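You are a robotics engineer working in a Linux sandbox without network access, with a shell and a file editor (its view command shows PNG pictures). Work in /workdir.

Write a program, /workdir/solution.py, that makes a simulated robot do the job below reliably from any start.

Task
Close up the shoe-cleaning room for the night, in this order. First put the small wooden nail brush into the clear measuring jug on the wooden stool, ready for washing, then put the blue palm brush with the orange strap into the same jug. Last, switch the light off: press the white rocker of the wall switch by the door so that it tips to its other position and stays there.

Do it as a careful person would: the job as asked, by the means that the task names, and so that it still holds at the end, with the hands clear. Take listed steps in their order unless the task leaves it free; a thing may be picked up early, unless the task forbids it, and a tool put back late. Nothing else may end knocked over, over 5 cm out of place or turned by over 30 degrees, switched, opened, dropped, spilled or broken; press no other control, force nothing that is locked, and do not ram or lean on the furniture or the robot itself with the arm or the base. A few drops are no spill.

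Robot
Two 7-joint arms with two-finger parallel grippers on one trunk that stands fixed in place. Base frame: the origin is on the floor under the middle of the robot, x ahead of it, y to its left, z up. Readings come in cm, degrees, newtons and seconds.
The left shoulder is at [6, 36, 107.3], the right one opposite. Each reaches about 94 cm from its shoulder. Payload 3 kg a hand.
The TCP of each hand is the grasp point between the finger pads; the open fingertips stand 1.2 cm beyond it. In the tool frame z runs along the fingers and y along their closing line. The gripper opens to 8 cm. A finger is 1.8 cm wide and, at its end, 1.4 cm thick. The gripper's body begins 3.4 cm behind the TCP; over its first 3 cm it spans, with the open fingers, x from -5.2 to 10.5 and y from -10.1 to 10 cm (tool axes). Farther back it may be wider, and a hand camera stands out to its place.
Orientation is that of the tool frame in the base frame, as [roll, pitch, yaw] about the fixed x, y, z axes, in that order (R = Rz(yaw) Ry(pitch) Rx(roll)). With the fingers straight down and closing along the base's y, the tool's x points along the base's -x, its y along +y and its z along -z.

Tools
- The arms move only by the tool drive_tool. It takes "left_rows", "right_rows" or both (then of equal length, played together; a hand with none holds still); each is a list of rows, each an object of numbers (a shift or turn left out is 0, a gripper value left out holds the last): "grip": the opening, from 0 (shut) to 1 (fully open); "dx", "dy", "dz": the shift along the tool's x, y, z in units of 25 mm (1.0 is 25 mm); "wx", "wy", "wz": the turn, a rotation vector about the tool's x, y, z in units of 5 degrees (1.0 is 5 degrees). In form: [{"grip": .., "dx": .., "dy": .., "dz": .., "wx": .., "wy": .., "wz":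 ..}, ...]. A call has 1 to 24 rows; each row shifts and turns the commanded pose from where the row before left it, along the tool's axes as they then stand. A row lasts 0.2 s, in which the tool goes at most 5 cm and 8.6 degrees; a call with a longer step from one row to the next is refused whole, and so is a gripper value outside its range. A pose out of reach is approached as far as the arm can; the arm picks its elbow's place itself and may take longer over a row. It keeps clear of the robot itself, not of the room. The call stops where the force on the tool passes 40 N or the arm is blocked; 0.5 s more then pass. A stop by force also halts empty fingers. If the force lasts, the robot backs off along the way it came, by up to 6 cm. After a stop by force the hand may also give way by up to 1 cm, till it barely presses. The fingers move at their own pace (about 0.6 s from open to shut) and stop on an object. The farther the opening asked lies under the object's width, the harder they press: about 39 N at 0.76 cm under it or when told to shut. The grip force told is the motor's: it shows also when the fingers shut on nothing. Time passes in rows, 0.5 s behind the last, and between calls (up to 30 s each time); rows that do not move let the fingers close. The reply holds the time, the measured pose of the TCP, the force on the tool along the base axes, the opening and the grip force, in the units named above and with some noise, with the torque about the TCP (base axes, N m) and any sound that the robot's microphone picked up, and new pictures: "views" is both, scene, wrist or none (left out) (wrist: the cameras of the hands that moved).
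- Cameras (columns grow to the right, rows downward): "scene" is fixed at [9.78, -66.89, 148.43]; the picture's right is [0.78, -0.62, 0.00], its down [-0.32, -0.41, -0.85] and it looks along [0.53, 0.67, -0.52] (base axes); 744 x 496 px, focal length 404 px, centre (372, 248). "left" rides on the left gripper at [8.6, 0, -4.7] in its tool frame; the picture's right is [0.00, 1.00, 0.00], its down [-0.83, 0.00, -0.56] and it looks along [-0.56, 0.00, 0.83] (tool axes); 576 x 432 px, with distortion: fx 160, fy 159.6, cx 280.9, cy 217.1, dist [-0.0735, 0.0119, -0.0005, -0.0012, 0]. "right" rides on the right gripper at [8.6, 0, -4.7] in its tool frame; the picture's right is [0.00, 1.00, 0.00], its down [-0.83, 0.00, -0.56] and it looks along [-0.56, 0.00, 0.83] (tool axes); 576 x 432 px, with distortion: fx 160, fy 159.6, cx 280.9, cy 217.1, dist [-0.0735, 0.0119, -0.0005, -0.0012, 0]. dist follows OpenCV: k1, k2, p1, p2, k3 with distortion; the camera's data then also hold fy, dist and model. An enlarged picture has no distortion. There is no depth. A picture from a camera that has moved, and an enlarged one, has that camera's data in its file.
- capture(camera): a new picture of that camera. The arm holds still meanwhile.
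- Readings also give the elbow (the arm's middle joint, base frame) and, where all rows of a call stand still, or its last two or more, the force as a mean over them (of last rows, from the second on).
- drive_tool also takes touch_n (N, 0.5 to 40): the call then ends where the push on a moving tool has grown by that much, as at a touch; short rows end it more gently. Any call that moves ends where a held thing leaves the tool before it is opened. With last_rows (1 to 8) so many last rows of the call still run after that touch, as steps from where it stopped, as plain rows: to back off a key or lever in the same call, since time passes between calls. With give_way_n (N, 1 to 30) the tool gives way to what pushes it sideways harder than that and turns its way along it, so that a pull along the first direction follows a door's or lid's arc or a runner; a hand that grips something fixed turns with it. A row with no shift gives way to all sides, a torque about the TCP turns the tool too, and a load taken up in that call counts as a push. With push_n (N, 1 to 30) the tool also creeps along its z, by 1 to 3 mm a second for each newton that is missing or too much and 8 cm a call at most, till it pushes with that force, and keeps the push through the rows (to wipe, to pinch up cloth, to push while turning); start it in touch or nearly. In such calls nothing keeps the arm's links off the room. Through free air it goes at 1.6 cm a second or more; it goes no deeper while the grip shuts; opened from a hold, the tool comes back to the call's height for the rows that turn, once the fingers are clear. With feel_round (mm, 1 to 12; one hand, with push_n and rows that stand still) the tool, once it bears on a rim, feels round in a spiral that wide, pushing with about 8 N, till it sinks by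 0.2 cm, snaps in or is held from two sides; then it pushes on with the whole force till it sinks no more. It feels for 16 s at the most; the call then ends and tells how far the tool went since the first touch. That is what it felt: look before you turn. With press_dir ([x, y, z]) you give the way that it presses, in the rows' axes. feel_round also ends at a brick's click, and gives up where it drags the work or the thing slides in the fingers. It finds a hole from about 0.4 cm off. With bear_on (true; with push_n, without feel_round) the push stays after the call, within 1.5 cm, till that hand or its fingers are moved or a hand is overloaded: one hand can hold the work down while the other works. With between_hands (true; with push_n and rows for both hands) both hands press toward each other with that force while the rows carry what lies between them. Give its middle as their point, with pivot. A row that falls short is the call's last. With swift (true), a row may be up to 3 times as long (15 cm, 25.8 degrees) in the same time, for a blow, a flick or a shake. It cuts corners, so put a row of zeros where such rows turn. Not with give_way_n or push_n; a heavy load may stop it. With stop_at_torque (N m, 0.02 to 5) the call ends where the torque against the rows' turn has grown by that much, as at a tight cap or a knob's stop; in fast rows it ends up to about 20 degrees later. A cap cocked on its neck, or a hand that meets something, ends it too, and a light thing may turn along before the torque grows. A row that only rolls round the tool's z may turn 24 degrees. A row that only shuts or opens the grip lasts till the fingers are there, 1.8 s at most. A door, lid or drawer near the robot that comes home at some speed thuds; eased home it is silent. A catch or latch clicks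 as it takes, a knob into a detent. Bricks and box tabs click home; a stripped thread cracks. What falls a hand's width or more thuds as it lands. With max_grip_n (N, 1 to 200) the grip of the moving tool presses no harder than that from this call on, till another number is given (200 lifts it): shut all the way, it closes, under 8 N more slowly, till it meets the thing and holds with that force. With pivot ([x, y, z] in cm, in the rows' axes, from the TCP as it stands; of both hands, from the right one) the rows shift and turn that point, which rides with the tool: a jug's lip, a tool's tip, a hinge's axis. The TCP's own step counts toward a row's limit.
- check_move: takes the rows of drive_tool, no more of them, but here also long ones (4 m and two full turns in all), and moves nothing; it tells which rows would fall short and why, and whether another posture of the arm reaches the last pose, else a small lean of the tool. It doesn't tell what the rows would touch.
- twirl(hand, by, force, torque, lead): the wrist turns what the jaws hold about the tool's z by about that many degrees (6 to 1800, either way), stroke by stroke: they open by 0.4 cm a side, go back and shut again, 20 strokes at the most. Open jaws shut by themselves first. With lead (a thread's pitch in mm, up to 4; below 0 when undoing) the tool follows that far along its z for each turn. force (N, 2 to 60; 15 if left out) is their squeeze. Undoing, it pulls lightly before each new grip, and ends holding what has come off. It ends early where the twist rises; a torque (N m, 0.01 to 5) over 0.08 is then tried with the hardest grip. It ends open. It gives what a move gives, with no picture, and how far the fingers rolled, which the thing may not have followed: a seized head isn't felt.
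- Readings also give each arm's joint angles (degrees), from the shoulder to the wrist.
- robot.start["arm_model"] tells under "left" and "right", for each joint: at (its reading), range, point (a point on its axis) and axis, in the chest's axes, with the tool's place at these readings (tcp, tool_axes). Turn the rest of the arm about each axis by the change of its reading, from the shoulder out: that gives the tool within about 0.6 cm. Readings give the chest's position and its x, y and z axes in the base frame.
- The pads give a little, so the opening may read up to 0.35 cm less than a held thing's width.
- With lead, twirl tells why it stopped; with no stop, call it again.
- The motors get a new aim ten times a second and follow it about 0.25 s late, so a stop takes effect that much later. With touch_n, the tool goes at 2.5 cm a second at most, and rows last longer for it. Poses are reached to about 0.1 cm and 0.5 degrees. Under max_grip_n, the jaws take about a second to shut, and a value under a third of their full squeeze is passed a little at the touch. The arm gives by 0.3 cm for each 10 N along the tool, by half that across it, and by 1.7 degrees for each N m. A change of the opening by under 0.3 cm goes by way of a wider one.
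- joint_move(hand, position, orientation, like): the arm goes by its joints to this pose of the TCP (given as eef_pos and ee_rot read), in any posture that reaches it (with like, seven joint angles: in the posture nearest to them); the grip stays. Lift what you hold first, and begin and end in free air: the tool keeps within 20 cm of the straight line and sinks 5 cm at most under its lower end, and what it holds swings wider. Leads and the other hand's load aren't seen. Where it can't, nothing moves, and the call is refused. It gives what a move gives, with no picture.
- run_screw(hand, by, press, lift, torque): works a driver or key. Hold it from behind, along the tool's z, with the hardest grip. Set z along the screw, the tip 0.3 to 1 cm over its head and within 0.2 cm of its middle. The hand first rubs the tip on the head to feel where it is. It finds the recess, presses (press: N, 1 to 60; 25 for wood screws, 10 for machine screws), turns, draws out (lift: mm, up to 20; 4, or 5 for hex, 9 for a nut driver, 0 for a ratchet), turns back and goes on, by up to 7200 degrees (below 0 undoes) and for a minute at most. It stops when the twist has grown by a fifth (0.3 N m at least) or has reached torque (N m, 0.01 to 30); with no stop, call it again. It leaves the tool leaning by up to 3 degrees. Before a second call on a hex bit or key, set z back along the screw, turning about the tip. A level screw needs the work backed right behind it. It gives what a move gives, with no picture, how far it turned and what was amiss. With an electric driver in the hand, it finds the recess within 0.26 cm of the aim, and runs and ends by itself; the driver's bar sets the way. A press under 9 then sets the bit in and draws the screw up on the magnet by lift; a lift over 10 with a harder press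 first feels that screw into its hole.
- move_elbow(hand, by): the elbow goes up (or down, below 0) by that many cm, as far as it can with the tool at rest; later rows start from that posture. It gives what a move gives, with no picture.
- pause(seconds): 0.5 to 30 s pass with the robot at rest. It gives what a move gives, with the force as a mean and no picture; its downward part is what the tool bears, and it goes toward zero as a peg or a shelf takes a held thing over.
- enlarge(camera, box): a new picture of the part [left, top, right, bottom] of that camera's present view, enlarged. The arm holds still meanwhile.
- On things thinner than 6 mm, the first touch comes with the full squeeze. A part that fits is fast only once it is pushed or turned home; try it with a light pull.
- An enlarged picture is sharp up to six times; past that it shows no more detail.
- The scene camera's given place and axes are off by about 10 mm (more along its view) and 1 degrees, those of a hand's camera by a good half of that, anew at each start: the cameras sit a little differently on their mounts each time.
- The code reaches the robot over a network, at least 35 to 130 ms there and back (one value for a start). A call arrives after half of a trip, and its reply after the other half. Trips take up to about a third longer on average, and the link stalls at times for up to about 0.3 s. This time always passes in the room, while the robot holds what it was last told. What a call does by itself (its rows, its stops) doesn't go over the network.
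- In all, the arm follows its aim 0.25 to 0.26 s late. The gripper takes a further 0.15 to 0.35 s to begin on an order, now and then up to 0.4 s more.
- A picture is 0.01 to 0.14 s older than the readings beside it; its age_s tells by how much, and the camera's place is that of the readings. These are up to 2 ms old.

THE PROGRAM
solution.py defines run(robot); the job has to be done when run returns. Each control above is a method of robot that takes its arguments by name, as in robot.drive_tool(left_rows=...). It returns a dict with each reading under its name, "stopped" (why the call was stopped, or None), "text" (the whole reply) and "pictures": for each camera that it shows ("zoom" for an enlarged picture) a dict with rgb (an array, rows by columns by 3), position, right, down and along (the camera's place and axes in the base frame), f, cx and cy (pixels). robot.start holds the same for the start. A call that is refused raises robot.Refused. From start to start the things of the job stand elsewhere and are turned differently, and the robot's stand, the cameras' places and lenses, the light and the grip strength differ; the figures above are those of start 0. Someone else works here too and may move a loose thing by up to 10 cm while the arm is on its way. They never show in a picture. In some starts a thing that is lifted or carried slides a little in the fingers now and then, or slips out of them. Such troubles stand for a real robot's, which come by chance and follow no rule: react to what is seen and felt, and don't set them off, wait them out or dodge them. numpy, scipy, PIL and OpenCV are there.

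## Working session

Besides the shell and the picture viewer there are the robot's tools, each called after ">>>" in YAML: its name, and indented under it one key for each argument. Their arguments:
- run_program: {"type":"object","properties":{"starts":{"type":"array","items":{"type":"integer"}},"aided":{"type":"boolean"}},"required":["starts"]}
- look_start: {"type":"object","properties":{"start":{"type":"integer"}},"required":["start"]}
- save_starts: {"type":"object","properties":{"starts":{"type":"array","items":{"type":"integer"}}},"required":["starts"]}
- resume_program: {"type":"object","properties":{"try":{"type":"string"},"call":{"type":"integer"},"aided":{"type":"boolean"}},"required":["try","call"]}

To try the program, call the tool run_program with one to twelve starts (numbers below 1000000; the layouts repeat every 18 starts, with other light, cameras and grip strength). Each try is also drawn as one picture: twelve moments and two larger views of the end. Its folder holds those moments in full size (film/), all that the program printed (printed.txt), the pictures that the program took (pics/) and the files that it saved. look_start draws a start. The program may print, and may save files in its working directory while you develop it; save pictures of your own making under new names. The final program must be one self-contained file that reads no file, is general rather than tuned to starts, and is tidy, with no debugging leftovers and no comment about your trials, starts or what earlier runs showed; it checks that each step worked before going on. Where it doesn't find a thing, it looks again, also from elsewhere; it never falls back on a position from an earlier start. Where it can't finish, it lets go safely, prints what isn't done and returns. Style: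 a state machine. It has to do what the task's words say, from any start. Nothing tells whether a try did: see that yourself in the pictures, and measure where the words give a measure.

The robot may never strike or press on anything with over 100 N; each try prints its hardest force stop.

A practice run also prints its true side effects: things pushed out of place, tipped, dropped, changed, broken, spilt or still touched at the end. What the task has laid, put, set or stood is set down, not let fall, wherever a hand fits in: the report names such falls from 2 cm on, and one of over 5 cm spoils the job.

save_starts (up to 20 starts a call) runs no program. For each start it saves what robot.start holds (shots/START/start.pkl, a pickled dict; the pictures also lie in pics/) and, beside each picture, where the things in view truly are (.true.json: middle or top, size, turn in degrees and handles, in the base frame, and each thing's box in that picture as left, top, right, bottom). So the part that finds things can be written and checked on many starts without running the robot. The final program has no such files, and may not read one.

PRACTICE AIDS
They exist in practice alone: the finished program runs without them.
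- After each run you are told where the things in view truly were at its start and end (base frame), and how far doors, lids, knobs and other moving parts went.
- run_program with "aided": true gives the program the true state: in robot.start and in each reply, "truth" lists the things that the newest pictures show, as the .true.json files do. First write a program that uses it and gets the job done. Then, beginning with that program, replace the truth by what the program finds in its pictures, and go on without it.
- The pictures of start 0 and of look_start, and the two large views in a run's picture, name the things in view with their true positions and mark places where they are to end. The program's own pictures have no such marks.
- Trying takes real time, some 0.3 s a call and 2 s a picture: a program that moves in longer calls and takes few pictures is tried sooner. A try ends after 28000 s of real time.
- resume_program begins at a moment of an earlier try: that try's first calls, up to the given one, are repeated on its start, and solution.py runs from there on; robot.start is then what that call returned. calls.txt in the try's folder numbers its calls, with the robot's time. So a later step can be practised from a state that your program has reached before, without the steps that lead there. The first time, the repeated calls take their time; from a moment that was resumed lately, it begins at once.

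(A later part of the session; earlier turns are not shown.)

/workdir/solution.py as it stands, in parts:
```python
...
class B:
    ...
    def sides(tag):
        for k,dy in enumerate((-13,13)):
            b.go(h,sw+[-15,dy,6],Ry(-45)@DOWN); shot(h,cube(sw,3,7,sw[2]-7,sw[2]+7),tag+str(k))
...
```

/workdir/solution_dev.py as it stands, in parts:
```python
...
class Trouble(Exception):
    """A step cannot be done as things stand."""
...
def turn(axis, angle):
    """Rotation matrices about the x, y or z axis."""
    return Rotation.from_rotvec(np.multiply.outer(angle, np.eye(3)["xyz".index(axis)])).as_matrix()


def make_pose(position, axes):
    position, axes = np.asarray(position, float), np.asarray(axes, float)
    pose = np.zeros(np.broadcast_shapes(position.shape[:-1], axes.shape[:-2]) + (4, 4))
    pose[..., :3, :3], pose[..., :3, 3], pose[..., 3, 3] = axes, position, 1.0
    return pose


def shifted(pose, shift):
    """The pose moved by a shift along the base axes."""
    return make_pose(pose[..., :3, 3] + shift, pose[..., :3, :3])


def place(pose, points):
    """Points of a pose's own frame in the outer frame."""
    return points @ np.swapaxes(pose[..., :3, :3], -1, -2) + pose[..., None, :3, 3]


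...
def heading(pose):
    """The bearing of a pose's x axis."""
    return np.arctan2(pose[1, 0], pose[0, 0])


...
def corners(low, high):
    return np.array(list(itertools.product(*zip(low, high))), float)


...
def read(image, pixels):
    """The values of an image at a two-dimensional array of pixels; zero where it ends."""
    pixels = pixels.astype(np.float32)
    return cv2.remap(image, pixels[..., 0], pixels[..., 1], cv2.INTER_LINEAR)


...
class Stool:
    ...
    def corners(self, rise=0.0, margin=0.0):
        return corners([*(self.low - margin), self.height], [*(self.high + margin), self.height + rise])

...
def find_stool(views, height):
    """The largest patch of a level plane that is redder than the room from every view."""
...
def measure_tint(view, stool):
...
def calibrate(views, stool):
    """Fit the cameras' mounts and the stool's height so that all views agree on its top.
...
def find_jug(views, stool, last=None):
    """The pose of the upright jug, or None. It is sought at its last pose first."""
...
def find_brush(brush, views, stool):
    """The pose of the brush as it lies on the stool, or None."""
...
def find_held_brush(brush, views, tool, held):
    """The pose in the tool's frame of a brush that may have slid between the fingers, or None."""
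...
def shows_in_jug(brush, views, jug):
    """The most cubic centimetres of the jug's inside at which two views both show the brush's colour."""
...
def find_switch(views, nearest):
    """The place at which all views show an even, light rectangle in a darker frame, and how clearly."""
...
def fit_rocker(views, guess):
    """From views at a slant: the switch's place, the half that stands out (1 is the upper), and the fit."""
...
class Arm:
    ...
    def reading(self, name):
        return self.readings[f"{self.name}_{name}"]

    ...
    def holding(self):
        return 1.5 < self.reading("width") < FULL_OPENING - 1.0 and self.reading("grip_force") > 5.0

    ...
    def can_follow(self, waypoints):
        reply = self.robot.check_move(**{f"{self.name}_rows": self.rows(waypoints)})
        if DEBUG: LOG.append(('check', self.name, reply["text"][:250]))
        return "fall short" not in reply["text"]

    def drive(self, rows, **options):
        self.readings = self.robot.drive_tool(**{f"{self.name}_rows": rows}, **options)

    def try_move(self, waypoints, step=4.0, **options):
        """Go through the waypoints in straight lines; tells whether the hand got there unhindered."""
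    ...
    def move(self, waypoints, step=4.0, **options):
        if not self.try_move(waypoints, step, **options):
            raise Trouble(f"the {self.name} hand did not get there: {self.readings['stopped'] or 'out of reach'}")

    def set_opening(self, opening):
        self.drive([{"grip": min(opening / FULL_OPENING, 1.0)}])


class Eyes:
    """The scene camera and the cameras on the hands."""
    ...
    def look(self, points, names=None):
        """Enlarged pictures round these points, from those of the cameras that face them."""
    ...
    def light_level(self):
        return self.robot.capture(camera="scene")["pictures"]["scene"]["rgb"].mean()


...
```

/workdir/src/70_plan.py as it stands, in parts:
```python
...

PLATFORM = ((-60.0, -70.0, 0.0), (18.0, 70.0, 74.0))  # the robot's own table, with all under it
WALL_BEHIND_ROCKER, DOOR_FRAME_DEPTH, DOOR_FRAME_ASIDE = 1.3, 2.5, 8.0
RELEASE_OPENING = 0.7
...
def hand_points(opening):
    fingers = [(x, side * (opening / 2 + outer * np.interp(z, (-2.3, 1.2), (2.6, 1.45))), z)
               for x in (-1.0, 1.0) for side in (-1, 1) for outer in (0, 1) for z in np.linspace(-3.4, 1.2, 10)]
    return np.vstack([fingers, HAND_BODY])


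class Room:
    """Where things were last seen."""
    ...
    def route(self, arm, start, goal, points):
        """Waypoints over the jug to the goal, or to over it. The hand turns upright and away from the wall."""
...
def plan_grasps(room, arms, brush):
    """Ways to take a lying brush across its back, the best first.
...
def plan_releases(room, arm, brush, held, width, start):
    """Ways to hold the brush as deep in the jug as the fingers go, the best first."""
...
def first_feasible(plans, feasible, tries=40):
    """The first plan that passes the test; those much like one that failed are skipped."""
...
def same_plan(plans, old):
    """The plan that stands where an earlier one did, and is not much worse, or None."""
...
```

View /workdir/pics/m.png

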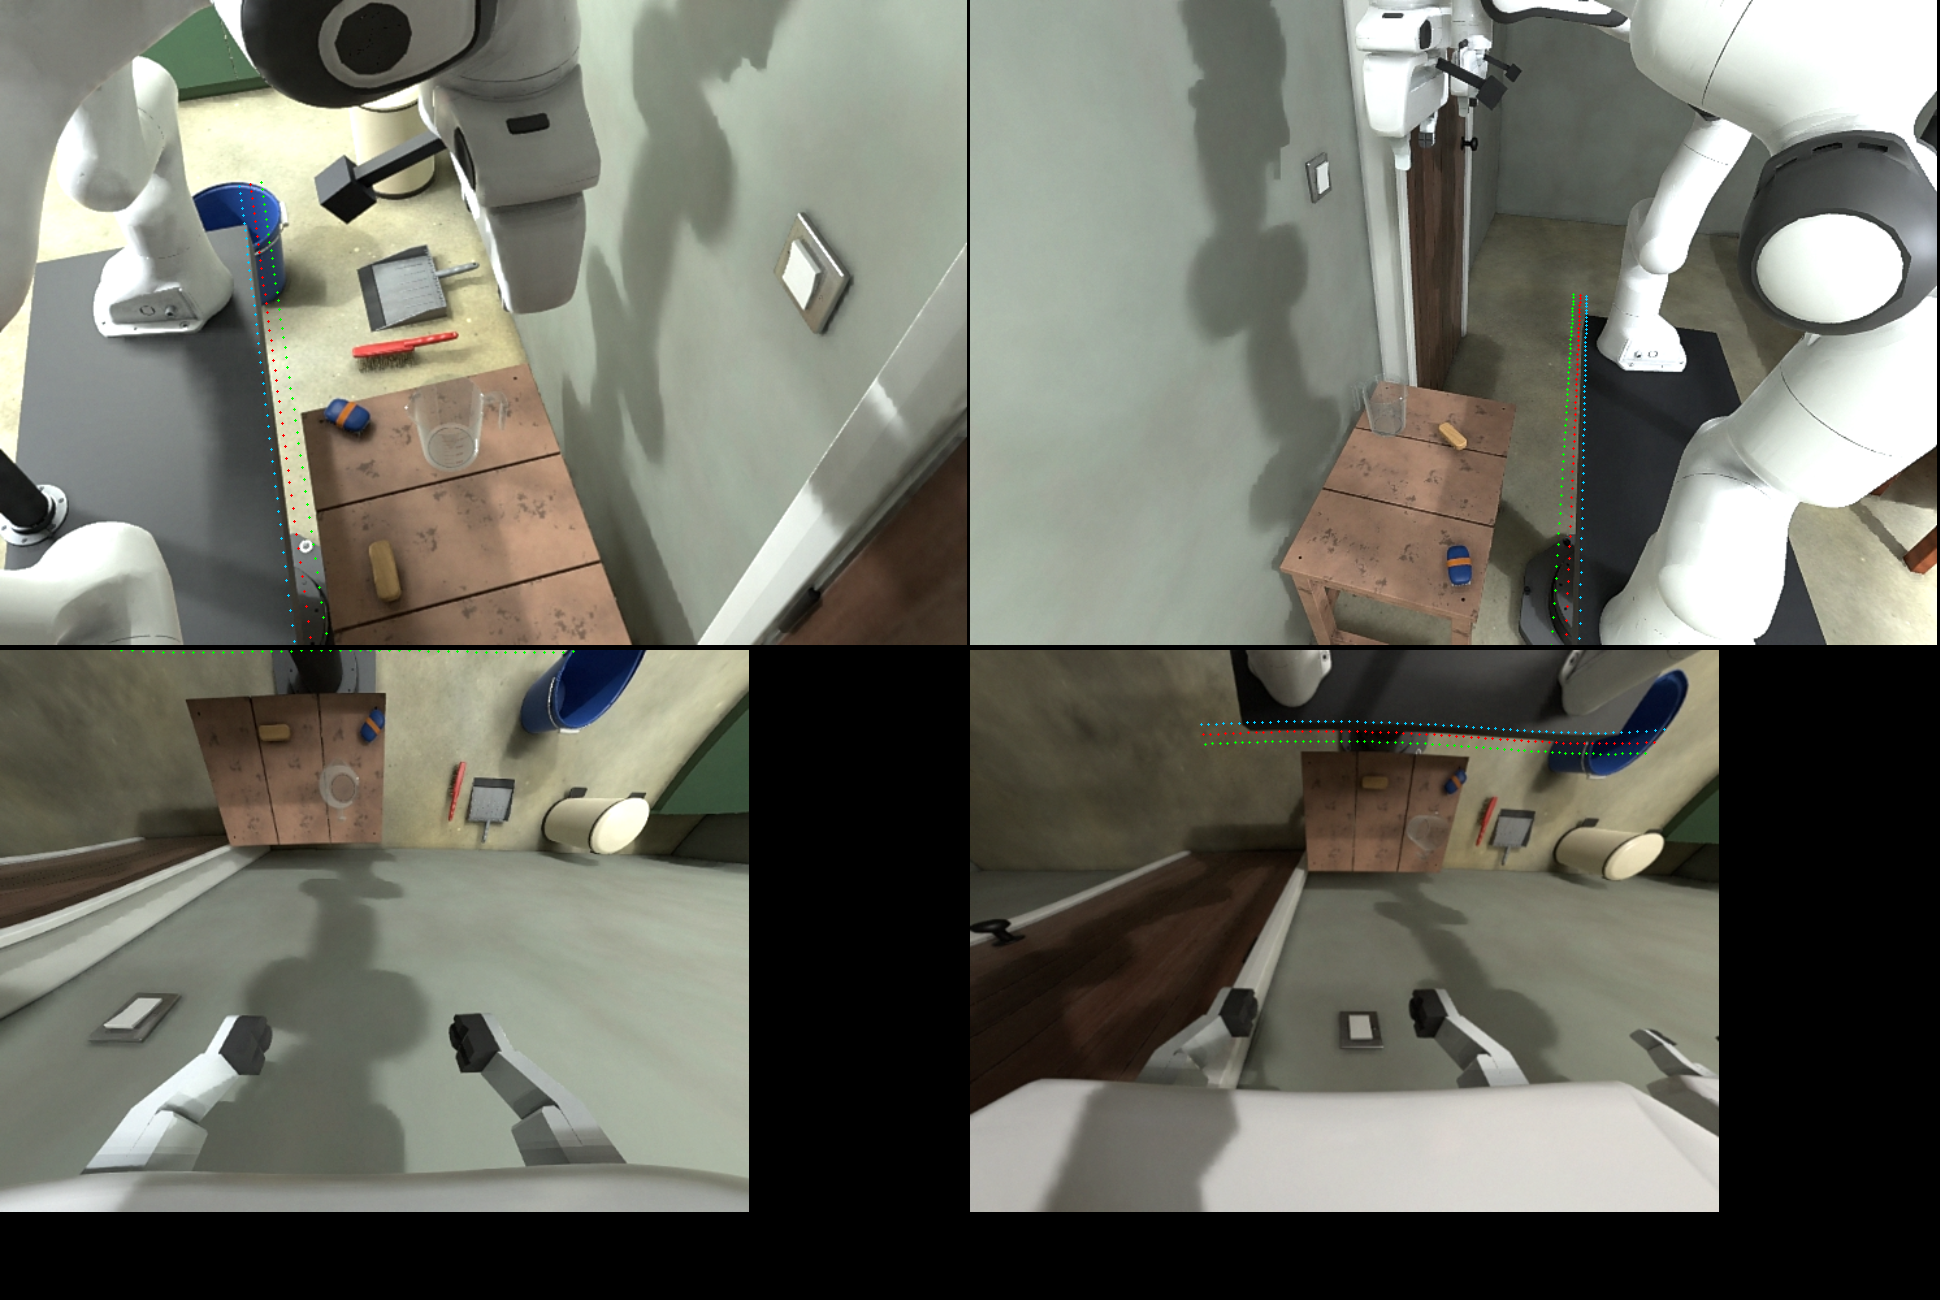

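```bash
cd /workdir && sed -i 's/PLATFORM = ((-60.0, -70.0, 0.0), (18.0, 70.0, 74.0))/PLATFORM = ((-60.0, -50.0, 0.0), (17.0, 50.0, 74.0))/' src/70_plan.py && cat > src/80_job.py <<'EOF'
# ---------------------------------------------------------------- the job

BRUSHES = (NAIL_BRUSH, PALM_BRUSH)
MOST_SETBACKS = 14
TOUCH = 3.0
REST_PLACE = np.array([42.0, 30.0, 112.0])
OPEN_HAND = hand_points(FULL_OPENING)


def pitched(degrees):
    """The fingers, from straight down, raised toward the wall."""
    return turn("y", -np.radians(degrees)) @ FINGERS_DOWN


def region(centre, half):
    return corners(centre - half, centre + half)


class Job:
    """A state machine: each state is a method that returns the next state, or None at the end."""

    def __init__(self, robot):
        self.arms = [Arm(robot, name) for name in HANDS]
        self.eyes = Eyes(robot, self.arms)
        self.room = Room()
        self.arm = self.arms[1]
        self.brush = self.grasp = self.release = self.held = None
        self.in_jug = set()
        self.lit_level = robot.start["pictures"]["scene"]["rgb"].mean()
        self.light_off = False
        self.setbacks = 0

    def run(self):
        state = self.survey
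        while state is not None:
            try:
                state = state()
            except (Trouble, self.eyes.robot.Refused) as trouble:
                print(f"{state.__name__}: {trouble}")
                self.setbacks += 1
                if state == self.give_up:
                    break
                state = self.recover if self.setbacks < MOST_SETBACKS else self.give_up
        for brush in BRUSHES:
            if brush not in self.in_jug:
                print(f"Not done: the {brush.name} is not in the jug.")
        print("Done: both brushes are in the jug and the light is off." if self.light_off
              else "Not done: the light is still on.")

    # ------------------------------------------------------------ moving

    def bulk(self, arm):
        """The points of a hand and of what it holds, in the tool's frame."""
        if arm is self.arm and self.held is not None:
            return np.vstack([hand_points(arm.reading("width")), place(self.held, self.brush.body)])
        return OPEN_HAND

    def travel(self, arm, goal, **options):
        arm.move(self.room.route(arm, arm.aim, goal, self.bulk(arm)), **options)

    def rest(self, arm):
        """Take a hand out of the way, to where its camera overlooks the stool."""
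        goal = make_pose(REST_PLACE * (1, arm.side, 1), FINGERS_DOWN)
        if self.room.switch is None:
            arm.move([make_pose(np.maximum(arm.aim[:3, 3], goal[:3, 3] * UP - 15), arm.aim[:3, :3]), goal])
        elif max(gap(arm.aim, goal)) > 0.5:
            self.travel(arm, goal)

    def take_arm(self, arm):
        if arm is not self.arm:
            self.rest(self.arm)
        self.arm = arm

    # ------------------------------------------------------------ looking

    def stool_views(self, names=None):
        return self.eyes.look(self.room.stool.corners(rise=JUG_HEIGHT, margin=2.0), names)

    def lookouts(self, arm):
        """Two places over the stool from which a hand's camera sees it from different sides."""
        for aside, yaw, pitch in ((10.0, -50, 0), (5.0, 50, 20)):
            yield make_pose(self.room.stool.middle + (0.0, arm.side * aside, 38.0),
                            turn("z", arm.side * np.radians(yaw)) @ FINGERS_DOWN @ turn("y", np.radians(pitch)))

    def search(self, name, finder):
        """Seek a thing on the stool, from where the cameras are and then from elsewhere."""
        found = finder(self.stool_views())
        for arm in self.arms:
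            for pose in self.lookouts(arm):
                if found is None:
                    self.take_arm(arm)
                    self.travel(arm, pose)
                    found = finder(self.stool_views())
        if found is None:
            raise Trouble(f"the {name} is not to be seen")
        return found

    def track_jug(self):
        """Look whether the jug has been moved; tells whether it was seen."""
        stool, last = self.room.stool, self.room.jug
        jug = find_jug(self.eyes.look(region(last[:3, 3] + 7 * UP, (11, 11, 8))), stool, last)
        if jug is None or gap(jug, last)[0] > 2.0:
            jug = find_jug(self.stool_views(), stool, last)
        self.room.jug = last if jug is None else jug
        return jug is not None

    def track_brush(self):
        """Look whether the brush that is to be taken has been moved."""
        last = self.room.lying[self.brush]
        pose = find_brush(self.brush, self.eyes.look(region(last[:3, 3], (7, 7, 3))), self.room.stool)
        if pose is None or gap(pose, last)[0] > 1.5:
            pose = find_brush(self.brush, self.stool_views(), self.room.stool)
        if pose is None:
            raise Trouble(f"the {self.brush.name} is out of sight")
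        self.room.lying[self.brush] = pose

    def whereabouts(self, brush, views):
        """The pose of a brush that lies beside the jug, "jug" if it is in it, or None."""
        pose = find_brush(brush, views, self.room.stool)
        if pose is not None and np.linalg.norm((pose - self.room.jug)[:2, 3]) > JUG_FOOT + 1.0:
            return pose
        return "jug" if brush in self.in_jug or shows_in_jug(brush, views, self.room.jug) > 5.0 else None

    # ------------------------------------------------------------ states

    def survey(self):
        """Find the stool, and measure the cameras' mounts on the marks in its top."""
        reach = corners((*ARMS_REACH[0], STOOL_HEIGHT), (*ARMS_REACH[1], STOOL_HEIGHT))
        stool = self.room.stool = find_stool(self.eyes.look(reach, HANDS), STOOL_HEIGHT)
        if stool is None:
            raise Trouble("the stool is not to be seen")
        top = stool.corners(margin=4.0)
        views = self.eyes.look(top, ("right", "left", "scene"))
        for view in views:
            measure_tint(view, stool)
        for arm in self.arms:
            arm.move([make_pose((stool.middle[0], arm.aim[1, 3], 100.0), FINGERS_DOWN)])
            for pose in self.lookouts(arm):
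                arm.move([pose])
                views += self.eyes.look(top, [arm.name])
            self.rest(arm)
        if calibrate(views, stool) > 0.2:
            self.room.stool = None
            raise Trouble("the cameras do not agree on the stool")
        return self.locate_switch

    def locate_switch(self):
        """Find the switch, and with it the wall, and see which half of the rocker stands out."""
        nearest = self.room.stool.high[0] - 2.0
        wall = corners((nearest + 10, *WALL_PATCH[0]), (nearest + 10, *WALL_PATCH[1]))
        self.take_arm(self.arms[1])
        views = []
        for y, z in ((-32, 130), (-12, 118), (-22, 112), (-5, 130), (-40, 118)):
            self.arm.move([make_pose((min(nearest - 15, 50.0), y, z), pitched(45))])
            views = views[-1:] + self.eyes.look(wall, [self.arm.name])
            guess, clarity = find_switch(views, nearest) if len(views) == 2 else (None, 0.0)
            if clarity > 0.55:
                break
        else:
            raise Trouble("the switch is not to be seen")
        views = []
        for aside in (13.0, -13.0):
            self.arm.move([make_pose(guess + (-15.0, aside, 6.0), pitched(45))])
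            views += self.eyes.look(region(guess, 6.0), [self.arm.name])
        switch, proud_half, fit = fit_rocker(views, guess)
        if fit < 0.55:
            raise Trouble("the rocker is not to be made out")
        self.room.switch, self.room.proud_half = switch, proud_half
        return self.take_stock

    def take_stock(self):
        """See where the jug and the brushes are, and choose what is to be done next."""
        room = self.room
        self.rest(self.arm)
        room.jug = self.search("jug", lambda views: find_jug(views, room.stool, room.jug))
        room.lying = {}
        for brush in BRUSHES:
            where = self.search(brush.name, lambda views: self.whereabouts(brush, views))
            if isinstance(where, str):
                self.in_jug.add(brush)
            else:
                self.in_jug.discard(brush)
                room.lying[brush] = where
        self.brush = next(iter(room.lying), None)
        return self.press_switch if self.brush is None else self.approach

    def approach(self):
        """Choose a grasp that an arm can carry through, and go to over it."""
        room = self.room

        def feasible(grasp):
            arm, width = grasp.arm, 2 * self.brush.half[1]
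            bulk = np.vstack([hand_points(width), place(grasp.held, self.brush.body)])
            there = room.route(arm, arm.aim, grasp.pose, OPEN_HAND) + [grasp.pose]
            return arm.can_follow(there) and first_feasible(
                plan_releases(room, arm, self.brush, grasp.held, width, grasp.pose),
                lambda release: arm.can_follow(there + room.route(arm, grasp.pose, release.pose, bulk) + [release.pose]),
                tries=6) is not None

        self.grasp = first_feasible(plan_grasps(room, self.arms, self.brush), feasible)
        if self.grasp is None:
            raise Trouble(f"there is no way to take the {self.brush.name}")
        self.take_arm(self.grasp.arm)
        self.arm.set_opening(self.grasp.opening)
        self.travel(self.arm, self.grasp.pose)
        return self.close_in

    def close_in(self):
        """Come down round the brush in two stages, looking before each whether all is still in place."""
        for rise, step in ((3.5, 1.0), (0.0, 0.4)):
            self.track_jug()
            self.track_brush()
            grasp = same_plan(plan_grasps(self.room, [self.arm], self.brush), self.grasp)
            if grasp is None:
                raise Trouble(f"the {self.brush.name} or the jug is not where it was")
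            self.grasp = grasp
            self.arm.move([make_pose((*grasp.pose[:2, 3], self.arm.aim[2, 3]), grasp.pose[:3, :3]),
                           shifted(grasp.pose, rise * UP)], step, touch_n=TOUCH)
        return self.pick_up

    def pick_up(self):
        self.arm.set_opening(0.0)
        if not self.arm.holding():
            raise Trouble(f"the fingers did not close on the {self.brush.name}")
        self.held = self.grasp.held
        del self.room.lying[self.brush]
        self.arm.move([shifted(self.arm.aim, 3.0 * UP)], 1.0)
        return self.carry

    def releases(self):
        return plan_releases(self.room, self.arm, self.brush, self.held, self.arm.reading("width"), self.arm.aim)

    def carry(self):
        """Bring the brush to over the jug."""
        self.release = first_feasible(self.releases(), lambda release: self.arm.can_follow(
            self.room.route(self.arm, self.arm.aim, release.pose, self.bulk(self.arm)) + [release.pose]))
        if self.release is None:
            raise Trouble("there is no way to reach into the jug")
        self.travel(self.arm, self.release.pose, step=3.0)
        return self.take_aim

    def take_aim(self):
        """See where the jug is and how the brush lies in the fingers by now."""
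        seen = self.track_jug()
        tool = self.arm.pose()
        views = self.eyes.look(region((tool @ self.held)[:3, 3], self.brush.half[0] + 1.5))
        held = find_held_brush(self.brush, views, tool, self.held)
        if held is None or not seen:
            raise Trouble("the jug is out of sight" if held is not None else f"the {self.brush.name} is out of sight")
        self.held = held
        self.release = same_plan(self.releases(), self.release)
        if self.release is None:
            raise Trouble(f"the jug has been moved, or the {self.brush.name} has slid")
        return self.put_in

    def put_in(self):
        """Lower the brush into the jug as far as the fingers go, and let go of it there."""
        arm, goal = self.arm, self.release.pose
        arm.move([make_pose((*goal[:2, 3], arm.aim[2, 3]), goal[:3, :3])], 1.0)
        if not arm.try_move([goal], 0.4, touch_n=TOUCH):
            if not arm.holding() or arm.aim[2, 3] > goal[2, 3] + 1.0:
                raise Trouble(f"the {self.brush.name} did not go in: {arm.readings['stopped']}")
        arm.drive([{"grip": (arm.reading("width") + RELEASE_OPENING) / FULL_OPENING}, {}, {}, {}])
        self.held = None
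        arm.move([shifted(arm.aim, 4.0 * UP)], 1.0)
        return self.check_jug

    def check_jug(self):
        """Look down into the jug."""
        self.arm.set_opening(FULL_OPENING)
        self.arm.move([shifted(self.arm.aim, 6.0 * UP)])
        views = self.eyes.look(region(self.room.jug[:3, 3] + 6 * UP, 7.0))
        if isinstance(self.whereabouts(self.brush, views), str):
            self.in_jug.add(self.brush)
        return self.take_stock

    def press_switch(self):
        """Creep onto the half of the rocker that stands out till it clicks, and see the room go dark."""
        self.take_arm(self.arms[1])
        arm, axes = self.arm, pitched(70)
        edge = axes @ (-0.9, 0.0, 1.2)  # the edge of the fingertips that meets the rocker
        flush = make_pose(self.room.switch + self.room.proud_half * 0.7 * ROCKER_HALF_HEIGHT * UP - edge, axes)
        arm.set_opening(0.0)
        arm.move([shifted(flush, (-15.0, 0, 0)), shifted(flush, (-4.0, 0, 0))])
        arm.move([shifted(flush, (-1.3, 0, 0))], 0.3, touch_n=TOUCH)
        for depth in np.arange(-1.2, 0.7, 0.1):
            moved = arm.try_move([shifted(flush, (depth, 0, 0))], touch_n=5.0)
            if not moved or "click" in str(arm.readings.get("heard")) or arm.reading("wrist_force")[0] < -5.0:
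                break
        arm.move([shifted(arm.aim, (-8.0, 0, 0))], 2.0)
        self.rest(arm)
        self.light_off = self.eyes.light_level() < 0.5 * self.lit_level
        if not self.light_off:
            self.room.switch = None
            raise Trouble("the light did not go out")
        return None

    def recover(self):
        """Get clear of whatever is near, and take the job up again where it stands."""
        if self.room.stool is None or self.room.switch is None:
            for arm in self.arms:
                self.rest(arm)
            return self.survey if self.room.stool is None else self.locate_switch
        if self.held is not None and self.arm.holding():
            return self.carry
        self.held = None
        if self.arm.reading("grip_force") > 5.0 and self.grasp is not None:
            self.arm.set_opening(self.grasp.opening)
        return self.take_stock

    def give_up(self):
        """Set down what is held where it was taken, and draw the hands back."""
        if self.held is not None and self.arm.holding():
            self.travel(self.arm, self.grasp.pose, step=3.0)
            self.arm.try_move([self.grasp.pose], 0.5, touch_n=TOUCH)
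            self.arm.set_opening(self.grasp.opening)
        self.held = None
        for arm in self.arms:
            self.rest(arm)
        return None


def run(robot):
    Job(robot).run()
EOF
cat > dev/harness.py <<'EOF'


# ================================================================ development harness
DEBUG = True
LOG = []
import pickle as _pk, time as _time, traceback as _tb
np.set_printoptions(precision=2, suppress=True, linewidth=200)
_plain_run = run
def run(robot):
    out = open('log.txt', 'w'); shots = []; now = {'truth': {}, 't': 0, 'state': '', 'calls': 0}
    def note(*a): print(f"[{now['t']:.0f}s c{now['calls']}]", *a, file=out, flush=True)
    def wrap(name):
        f = getattr(robot, name)
        def g(**k):
            r = f(**k); now['calls'] += 1
            for t in r.get('truth', []) or []: now['truth'][t['name']] = t
            now['t'] = r.get('t', now['t'])
            if r.get('stopped') or r.get('heard'): note('   !', name, r.get('stopped'), r.get('heard'), {h: (r.get(h+'_eef_pos'), r.get(h+'_width')) for h in HANDS if h+'_rows' in k})
            if name == 'enlarge':
                p = dict(r['pictures']['zoom']); p['rgb'] = cv2.imencode('.png', p['rgb'])[1]
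                shots.append(dict(cam=k['camera'], state=now['state'], call=now['calls'], pic=p, truth=r.get('truth'), jug=job.room.jug, brush=job.brush and job.brush.name, held=job.held,
                                  tool={a.name: a.pose() for a in job.arms}))
            return r
        return g
    class P:
        start = robot.start; Refused = robot.Refused
    for n in ('drive_tool', 'enlarge', 'capture', 'check_move', 'pause'): setattr(P, n, staticmethod(wrap(n)))
    job = Job(P)
    NAMES = {NAIL_BRUSH: 'nail brush', PALM_BRUSH: 'blue palm brush'}
    def report():
        T = now['truth']; room = job.room
        for l in LOG: note('    ', *l)
        LOG.clear()
        if room.jug is not None and 'measuring jug' in T:
            j = T['measuring jug']; a = np.radians(j['yaw'])
            note('     jug', room.jug[:2, 3], 'err', room.jug[:2, 3] - (j['centre'][:2] - 1.5 * np.array([np.cos(a), np.sin(a)])), round((np.degrees(heading(room.jug) - a) + 180) % 360 - 180, 1), 'tilt', j.get('tilt'))
        for b, p in room.lying.items():
            if NAMES[b] in T:
                t = T[NAMES[b]]; note('    ', b.name, p[:3, 3], 'up', round(p[2, 2], 2), 'err', p[:2, 3] - t['centre'][:2], round((np.degrees(heading(p)) - t['yaw'] + 90) % 180 - 90, 1), 'true z', t['centre'][2], t.get('tilt'))
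        if job.held is not None:
            p = job.arm.pose() @ job.held; t = T.get(NAMES[job.brush], {})
            note('     held', job.held[:3, 3], 'pitch', round(np.degrees(np.arcsin(job.held[2, 0]))), 'at', p[:3, 3], 'true', t.get('centre'), t.get('tilt'))
    def trace(name):
        f = getattr(job, name)
        def g():
            now['state'] = name; t0 = _time.process_time()
            try:
                return f()
            except Exception as e:
                note('  TROUBLE', repr(e))
                if not isinstance(e, Trouble): note(_tb.format_exc())
                raise
            finally:
                a = job.arm
                note(name, f'cpu {_time.process_time() - t0:.1f}', a.name, a.reading('eef_pos'), a.reading('ee_rot'), 'w', a.reading('width'), 'q', np.round(a.reading('joint angles')).astype(int), 'aimerr', np.round(a.pose()[:3, 3] - a.aim[:3, 3], 2))
                if name == 'approach' and job.grasp: note('     grasp cost', round(job.grasp.cost, 1), job.grasp.pose[:3, 3], 'tilt', round(np.degrees(np.arccos(min(1, -job.grasp.pose[2, 2])))))
                if name in ('carry', 'take_aim') and job.release: note('     release cost', round(job.release.cost, 1), job.release.pose[:3, 3])
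                if name == 'locate_switch': note('     switch', job.room.switch, job.room.proud_half, now['truth'].get('light switch rocker', {}).get('pivot'))
                if name == 'survey' and job.room.stool: note('     stool', job.room.stool.low, job.room.stool.high, job.room.stool.height)
                report()
        g.__name__ = name
        setattr(job, name, g)
    for n in STATES:
        if hasattr(job, n): trace(n)
    try:
        job.run()
    finally:
        s = job.room.stool
        _pk.dump(dict(shots=shots, cams={n: (v.camera.mount_error, v.camera.tint) for n, v in job.eyes.wide.items()}, stool=s and (s.low, s.high, s.height), switch=job.room.switch), open('dump.pkl', 'wb'))
STATES = 'survey locate_switch take_stock approach close_in pick_up carry take_aim put_in check_jug press_switch recover give_up nudge'.split()
EOF
cat > mk.sh <<'EOF'
#!/bin/bash
# mk.sh dev|final
cd /workdir
if [ "$1" = final ]; then cat src/*.py | grep -v 'if DEBUG' > solution.py; else cat src/*.py dev/harness.py > solution.py; fi
python -c "import ast;ast.parse(open('solution.py').read())" && wc -l solution.py
EOF
chmod +x mk.sh; ./mk.sh dev
```

```text
1354 solution.py
```

>>> run_program:
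  starts: [4]
  aided: true

```text
start 4: the program ran to its end; ended at 171 s after 183 calls; force stops 0; side effects: none; picture: runs/010_start4/film.png
truly, at the start (base frame, cm): nail brush middle [47.7, -22.0, 51.7], turned 10.0 degrees; measuring jug middle [57.1, 9.7, 57.2], turned 11.0 degrees; blue palm brush middle [32.5, 12.5, 51.4], turned -62.0 degrees; light switch rocker middle [88.6, -15.0, 119.3], turned to 7.0 degrees (shut -7.0, open 7.0)
truly, at the end (base frame, cm): nail brush middle [55.7, 9.3, 52.1], turned 27.0 degrees; measuring jug middle [57.1, 9.7, 57.2], turned 11.0 degrees; blue palm brush middle [55.3, 9.9, 55.2], turned -78.0 degrees; light switch rocker middle [88.6, -15.0, 119.3], turned to -6.9 degrees (shut -7.0, open 7.0)
truly, parts that move: light switch rocker turns from -7 (shut) to 7 (open) degrees: 7 at the start, -6.9 to 7 on the way, -6.9 at the end
close_in: the nail brush or the jug is not where it was
take_aim: the jug has been moved, or the palm brush has slid
Done: both brushes are in the jug and the light is off.
```

```bash
cd /workdir && wc -l src/*.py && sed 's/np.float[0-9]*//g' runs/010_start4/log.txt | cut -c1-230; ls -la runs/010_start4
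```

```text
   91 src/00_head.py
   87 src/10_view.py
  122 src/20_stool.py
  148 src/30_jug.py
  163 src/40_brush.py
   64 src/50_switch.py
  117 src/60_arm.py
  168 src/70_plan.py
  324 src/80_job.py
 1284 total
[23s c17] survey cpu 1.5 right [42.01, -29.81, 111.89] [-179.9, 0.0, -180.0] w 8.0 q [ 13 -35  -2 145  -2  70  11] aimerr [ 0.01  0.19 -0.11]
[23s c17]      stool [ 26.75 -33.75] [70.25 28.25] 50.023085566782456
[33s c25] locate_switch cpu 0.6 right [73.38, -27.75, 125.71] [-180.0, 45.0, -179.9] w 8.0 q [-30   0  37 109 -11  27  15] aimerr [-0.12  0.    0.46]
[33s c25]      switch [ 88.69 -14.96 119.36] 1 [88.7, -15.0, 119.3]
[38s c35] take_stock cpu 0.7 right [42.37, -30.01, 112.11] [180.0, 0.3, -180.0] w 8.0 q [-26 -40  30 143  19  73  -8] aimerr [ 0.37 -0.01  0.11]
[38s c35]      jug [[0.4, 0.45, 0.43]]
[38s c35]      find nail brush 2.3 1.0
[38s c35]      find palm brush 1.6 1.0
[38s c35]      jug [55.81  9.36] err [ 0.18 -0.05] 0.3 tilt 0
[38s c35]      nail brush [ 47.72 -21.9   52.67] up 1.0 err [0.02 0.1 ] -0.4 true z 51.7 0
[38s c35]      palm brush [32.53 12.51 51.85] up 1.0 err [0.03 0.01] -0.6 true z 51.4 0
[44s c39] approach cpu 0.7 right [47.57, -21.93, 68.43] [180.0, -0.2, -170.4] w 6.7 q [ -3  40  11 136 -56   9  52] aimerr [-0.15 -0.03 -0.29]
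[44s c39]      grasp cost 0.8 [ 47.72 -21.9   52.57] tilt 0
[44s c39]      check right every row is in reach
[44s c39]      check right every row is in reach
[44s c39]      jug [55.81  9.36] err [ 0.18 -0.05] 0.3 tilt 0
[44s c39]      nail brush [ 47.72 -21.9   52.67] up 1.0 err [0.02 0.1 ] -0.4 true z 51.7 0
[44s c39]      palm brush [32.53 12.51 51.85] up 1.0 err [0.03 0.01] -0.6 true z 51.4 0
[52s c55]   TROUBLE Trouble('the nail brush or the jug is not where it was')
[52s c55] close_in cpu 2.8 right [47.88, -22.01, 55.96] [180.0, -0.1, -170.0] w 6.7 q [ 10  62  -1 119 -62  -1  61] aimerr [ 0.14 -0.08 -0.02]
[52s c55]      jug [[0.1, 0.44, 0.24], [0.1, 0.44, 0.24]]
[52s c55]      find nail brush 2.28 1.0
[52s c55]      jug [[0.18, 0.43, 0.13], [0.2, 0.42, 0.12]]
[52s c55]      find nail brush 2.34 1.0
[52s c55]      find nail brush 2.35 1.0
[52s c55]      jug [55.66  9.46] err [0.03 0.05] 0.3 tilt 0
[52s c55]      nail brush [ 40.37 -21.4   52.56] up 1.0 err [0.07 0.1 ] 0.1 true z 51.7 0
[52s c55]      palm brush [32.53 12.51 51.85] up 1.0 err [0.03 0.01] -0.6 true z 51.4 0
[52s c55] recover cpu 0.0 right [47.88, -22.01, 55.96] [180.0, -0.1, -170.0] w 6.7 q [ 10  62  -1 119 -62  -1  61] aimerr [ 0.14 -0.08 -0.02]
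[52s c55]      jug [55.66  9.46] err [0.03 0.05] 0.3 tilt 0
[52s c55]      nail brush [ 40.37 -21.4   52.56] up 1.0 err [0.07 0.1 ] 0.1 true z 51.7 0
[52s c55]      palm brush [32.53 12.51 51.85] up 1.0 err [0.03 0.01] -0.6 true z 51.4 0
[58s c65] take_stock cpu 0.8 right [42.06, -29.99, 112.04] [-179.9, -0.2, -179.9] w 6.7 q [-30 -42  33 143  22  75 -11] aimerr [0.06 0.01 0.04]
[58s c65]      jug [[0.39, 0.45, 0.41], [0.39, 0.45, 0.41]]
[58s c65]      find nail brush 2.27 1.0
[58s c65]      find palm brush 1.6 1.0
[58s c65]      jug [55.81  9.36] err [ 0.18 -0.05] 0.3 tilt 0
[58s c65]      nail brush [ 40.38 -21.4   52.55] up 1.0 err [0.08 0.1 ] 0.2 true z 51.7 0
[58s c65]      palm brush [32.55 12.51 51.82] up 1.0 err [0.05 0.01] -0.6 true z 51.4 0
[64s c69] approach cpu 0.6 right [40.17, -21.3, 68.6] [-180.0, 0.2, -168.9] w 6.7 q [ -5  38  13 142 -85   8  80] aimerr [-0.21  0.1  -0.12]
[64s c69]      grasp cost 0.8 [ 40.38 -21.4   52.45] tilt 0
[64s c69]      check right every row is in reach
[64s c69]      check right every row is in reach
[64s c69]      jug [55.81  9.36] err [ 0.18 -0.05] 0.3 tilt 0
[64s c69]      nail brush [ 40.38 -21.4   52.55] up 1.0 err [0.08 0.1 ] 0.2 true z 51.7 0
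[64s c69]      palm brush [32.55 12.51 51.82] up 1.0 err [0.05 0.01] -0.6 true z 51.4 0
[76s c83] close_in cpu 2.5 right [40.48, -21.42, 52.46] [-180.0, 0.2, -169.3] w 6.7 q [  -6   69   13  117 -112   13  100] aimerr [ 0.1  -0.02 -0.01]
[76s c83]      jug [[0.08, 0.43, 0.2], [0.08, 0.4, 0.22]]
[76s c83]      find nail brush 2.32 1.0
[76s c83]      jug [[0.18, 0.44, 0.07], [0.19, 0.43, 0.07]]
[76s c83]      find nail brush 1.6 1.0
[76s c83]      jug [55.76  9.41] err [ 0.13 -0.  ] 0.3 tilt 0
[76s c83]      nail brush [ 40.38 -21.4   52.57] up 1.0 err [0.08 0.1 ] -0.3 true z 51.7 0
[76s c83]      palm brush [32.55 12.51 51.82] up 1.0 err [0.05 0.01] -0.6 true z 51.4 0
[79s c85] pick_up cpu 0.0 right [40.44, -21.37, 55.55] [-180.0, 0.2, -169.3] w 3.55 q [  -6   63   13  122 -110   13   99] aimerr [0.06 0.03 0.08]
[79s c85]      jug [55.76  9.41] err [ 0.13 -0.  ] 0.3 tilt 0
[79s c85]      palm brush [32.55 12.51 51.82] up 1.0 err [0.05 0.01] -0.6 true z 51.4 0
[79s c85]      held [ 0.   0.  -0.1] pitch 0 at [ 40.44 -21.37  55.65] true [40.3, -21.4, 54.8] 0
[83s c87] carry cpu 0.1 right [55.84, 9.09, 70.11] [179.7, 0.0, -152.8] w 3.55 q [ 10  65  38  89 -52  44  42] aimerr [ 0.08 -0.32  0.16]
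[83s c87]      release cost -1.1 [55.76  9.41 62.02]
[83s c87]      check right every row is in reach
[83s c87]      jug [55.76  9.41] err [ 0.13 -0.  ] 0.3 tilt 0
[83s c87]      palm brush [32.55 12.51 51.82] up 1.0 err [0.05 0.01] -0.6 true z 51.4 0
[83s c87]      held [ 0.   0.  -0.1] pitch 0 at [55.84  9.09 70.21] true [55.7, 9.0, 69.3] 1
[83s c93] take_aim cpu 1.5 right [55.84, 9.09, 70.11] [179.7, 0.0, -152.8] w 3.55 q [ 10  65  38  89 -52  44  42] aimerr [ 0.08 -0.32  0.16]
[83s c93]      release cost -1.1 [55.87  9.53 62.02]
[83s c93]      jug [[0.34, 0.27, 0.31], [0.34, 0.27, 0.31], [0.34, 0.27, 0.31], [0.34, 0.27, 0.31]]
[83s c93]      held nail brush 1.0 [0.17 0.01 0.07]
[83s c93]      jug [55.71  9.46] err [0.08 0.05] -0.4 tilt 0
[83s c93]      palm brush [32.55 12.51 51.82] up 1.0 err [0.05 0.01] -0.6 true z 51.4 0
[83s c93]      held [0.17 0.01 0.07] pitch 0 at [55.68  9.02 70.04] true [55.7, 9.0, 69.3] 1
[92s c96]    ! drive_tool None thud {'right': ([55.99, 9.49, 61.85], 4.25)}
[94s c97] put_in cpu 0.0 right [55.83, 9.43, 65.9] [-180.0, 0.1, -152.6] w 4.25 q [ 12  71  35  84 -53  43  42] aimerr [-0.04 -0.1  -0.12]
[94s c97]      jug [55.71  9.46] err [0.08 0.05] -0.4 tilt 0
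[94s c97]      palm brush [32.55 12.51 51.82] up 1.0 err [0.05 0.01] -0.6 true z 51.4 0
[96s c102] check_jug cpu 0.2 right [55.77, 9.48, 71.95] [179.9, 0.1, -152.6] w 7.96 q [ 10  63  38  90 -50  45  42] aimerr [-0.1  -0.05 -0.07]
[96s c102]      find nail brush 1.8 1.0
[96s c102]      injug nail brush [190, 161, 243] 156
[96s c102]      jug [55.71  9.46] err [0.08 0.05] -0.4 tilt 0
[96s c102]      palm brush [32.55 12.51 51.82] up 1.0 err [0.05 0.01] -0.6 true z 51.4 0
[101s c112] take_stock cpu 0.8 right [42.03, -29.88, 112.11] [-179.9, -0.1, -179.9] w 7.96 q [-114   51  136  142  -33   81   40] aimerr [0.03 0.12 0.11]
[101s c112]      jug [[0.38, 0.46, 0.39], [0.38, 0.46, 0.38]]
[101s c112]      find nail brush 1.75 1.0
[101s c112]      find palm brush 1.05 1.0
[101s c112]      jug [55.81  9.41] err [ 0.18 -0.  ] -0.4 tilt 0
[101s c112]      palm brush [32.55 12.49 51.79] up 1.0 err [ 0.05 -0.01] -0.9 true z 51.4 0
[108s c116] approach cpu 0.5 right [32.47, 12.56, 68.66] [179.8, 0.1, -62.6] w 7.96 q [ 15  59  42 114 -69  37 -13] aimerr [-0.08  0.07 -0.06]
[108s c116]      grasp cost 0.8 [32.55 12.49 51.72] tilt 0
[108s c116]      check right every row is in reach
[108s c116]      check right every row is in reach
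[108s c116]      jug [55.81  9.41] err [ 0.18 -0.  ] -0.4 tilt 0
[108s c116]      palm brush [32.55 12.49 51.79] up 1.0 err [ 0.05 -0.01] -0.9 true z 51.4 0
[119s c130] close_in cpu 2.3 right [32.56, 12.55, 51.83] [179.9, 0.2, -62.0] w 7.96 q [ 26  82  30  93 -78  30 -12] aimerr [ 0.05 -0.01  0.06]
[119s c130]      jug [[0.33, 0.45, 0.14], [0.33, 0.46, 0.13]]
[119s c130]      find palm brush 1.79 1.0
[119s c130]      jug [[0.31, 0.44, 0.0], [0.31, 0.46, 0.0]]
[119s c130]      find palm brush 1.26 1.0
[119s c130]      jug [55.71  9.46] err [0.08 0.05] -0.4 tilt 0
[119s c130]      palm brush [32.51 12.56 51.87] up 1.0 err [0.01 0.06] -0.2 true z 51.4 0
[122s c132] pick_up cpu 0.0 right [32.55, 12.48, 54.82] [179.9, 0.2, -62.0] w 4.82 q [ 24  78  32  97 -78  31 -11] aimerr [ 0.04 -0.08  0.05]
[122s c132]      jug [55.71  9.46] err [0.08 0.05] -0.4 tilt 0
[122s c132]      held [ 0.   0.  -0.1] pitch 2 at [32.55 12.48 54.92] true [32.6, 12.5, 54.4] 0
[126s c134] carry cpu 0.1 right [55.67, 9.54, 69.16] [-179.8, 0.0, -77.7] w 4.82 q [  8  69  40  87 -57  46 -30] aimerr [-0.04  0.08 -0.16]
[126s c134]      release cost -1.2 [55.71  9.46 63.77]
[126s c134]      check right every row is in reach
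[126s c134]      jug [55.71  9.46] err [0.08 0.05] -0.4 tilt 0
[126s c134]      held [ 0.   0.  -0.1] pitch 2 at [55.67  9.54 69.26] true [55.7, 9.5, 68.8] 0
[126s c140]   TROUBLE Trouble('the jug has been moved, or the palm brush has slid')
[126s c140] take_aim cpu 1.5 right [55.67, 9.54, 69.16] [-179.8, 0.0, -77.7] w 4.82 q [  8  69  40  87 -57  46 -30] aimerr [-0.04  0.08 -0.16]
[126s c140]      jug [[0.26, 0.3, 0.32], [0.27, 0.29, 0.32], [0.26, 0.29, 0.32], [0.06, 0.06, 0.08]]
[126s c140]      held palm brush 0.83 [ 0.51 -0.6   1.71]
[126s c140]      jug [55.66  9.51] err [0.03 0.1 ] 0.3 tilt 0
[126s c140]      held [ 0.51 -0.6   1.71] pitch 45 at [56.37  9.17 67.45] true [55.7, 9.5, 68.8] 0
[126s c140] recover cpu 0.0 right [55.67, 9.54, 69.16] [-179.8, 0.0, -77.7] w 4.82 q [  8  69  40  87 -57  46 -30] aimerr [-0.04  0.08 -0.16]
[126s c140]      jug [55.66  9.51] err [0.03 0.1 ] 0.3 tilt 0
[126s c140]      held [ 0.51 -0.6   1.71] pitch 45 at [56.37  9.17 67.45] true [55.7, 9.5, 68.8] 0
[129s c142] carry cpu 0.1 right [55.17, 9.89, 73.17] [179.8, 0.0, -77.6] w 4.82 q [  7  64  43  90 -54  49 -31] aimerr [ 0.    0.   -0.16]
[129s c142]      release cost -2.5 [55.17  9.89 65.27]
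[129s c142]      check right every row is in reach
[129s c142]      jug [55.66  9.51] err [0.03 0.1 ] 0.3 tilt 0
[129s c142]      held [ 0.51 -0.6   1.71] pitch 45 at [55.86  9.52 71.46] true [55.2, 9.9, 72.8] 0
[129s c148] take_aim cpu 0.8 right [55.17, 9.89, 73.17] [179.8, 0.0, -77.6] w 4.82 q [  7  64  43  90 -54  49 -31] aimerr [ 0.    0.   -0.16]
[129s c148]      release cost -2.4 [55.26  9.85 65.27]
[129s c148]      jug [[0.33, 0.33, 0.35], [0.33, 0.32, 0.35]]
[129s c148]      held palm brush 0.81 [ 0.64 -0.65  1.67]
[129s c148]      jug [55.76  9.41] err [ 0.13 -0.  ] 0.3 tilt 0
[129s c148]      held [ 0.64 -0.65  1.67] pitch 41 at [55.93  9.41 71.49] true [55.2, 9.9, 72.8] 0
[138s c151]    ! drive_tool None thud {'right': ([55.24, 9.94, 65.32], 5.53)}
[139s c152] put_in cpu 0.0 right [55.39, 9.88, 69.35] [179.8, 0.1, -77.6] w 5.53 q [  9  68  40  87 -56  47 -31] aimerr [0.13 0.03 0.08]
[139s c152]      jug [55.76  9.41] err [ 0.13 -0.  ] 0.3 tilt 0
[141s c157] check_jug cpu 0.2 right [55.38, 9.93, 75.19] [179.8, 0.1, -77.6] w 8.02 q [  6  62  45  91 -54  50 -31] aimerr [ 0.12  0.08 -0.08]
[141s c157]      find palm brush 1.15 1.0
[141s c157]      injug palm brush [173, 173, 272] 152
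[141s c157]      jug [55.76  9.41] err [ 0.13 -0.  ] 0.3 tilt 0
[146s c167] take_stock cpu 1.0 right [42.26, -30.17, 112.24] [-179.9, 0.1, 179.9] w 8.02 q [-120   48  139  142  -30   79   36] aimerr [ 0.26 -0.17  0.24]
[146s c167]      jug [[0.36, 0.41, 0.38], [0.36, 0.41, 0.38]]
[146s c167]      find nail brush 0.26 0.42
[146s c167]      find palm brush 0.97 1.0
[146s c167]      jug [55.76  9.41] err [ 0.13 -0.  ] -0.4 tilt 0
[164s c180]    ! drive_tool None click {'right': ([86.92, -15.0, 120.94], 0.02)}
[171s c183] press_switch cpu 0.1 right [42.17, -29.64, 112.01] [-179.9, 0.1, 180.0] w 0.02 q [-123   45  142  143  -27   77   34] aimerr [0.17 0.36 0.01]
[171s c183]      jug [55.76  9.41] err [ 0.13 -0.  ] -0.4 tilt 0
total 34676
drwxr-xr-x  4 agent agent     4096 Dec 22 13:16 .
drwxr-xr-x 35 agent agent     4096 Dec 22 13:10 ..
-rw-r--r--  1 agent agent     3650 Jan  1  1970 calls.txt
-rw-r--r--  1 agent agent 34600049 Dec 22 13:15 dump.pkl
drwxr-xr-x  2 agent agent     4096 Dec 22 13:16 film
-rw-r--r--  1 agent agent   791301 Jan  1  1970 film.png
-rw-r--r--  1 agent agent    11527 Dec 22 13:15 log.txt
drwxr-xr-x  2 agent agent    12288 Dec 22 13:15 pics
-rw-r--r--  1 agent agent      173 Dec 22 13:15 printed.txt
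-rw-r--r--  1 agent agent    65455 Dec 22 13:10 solution.py
```

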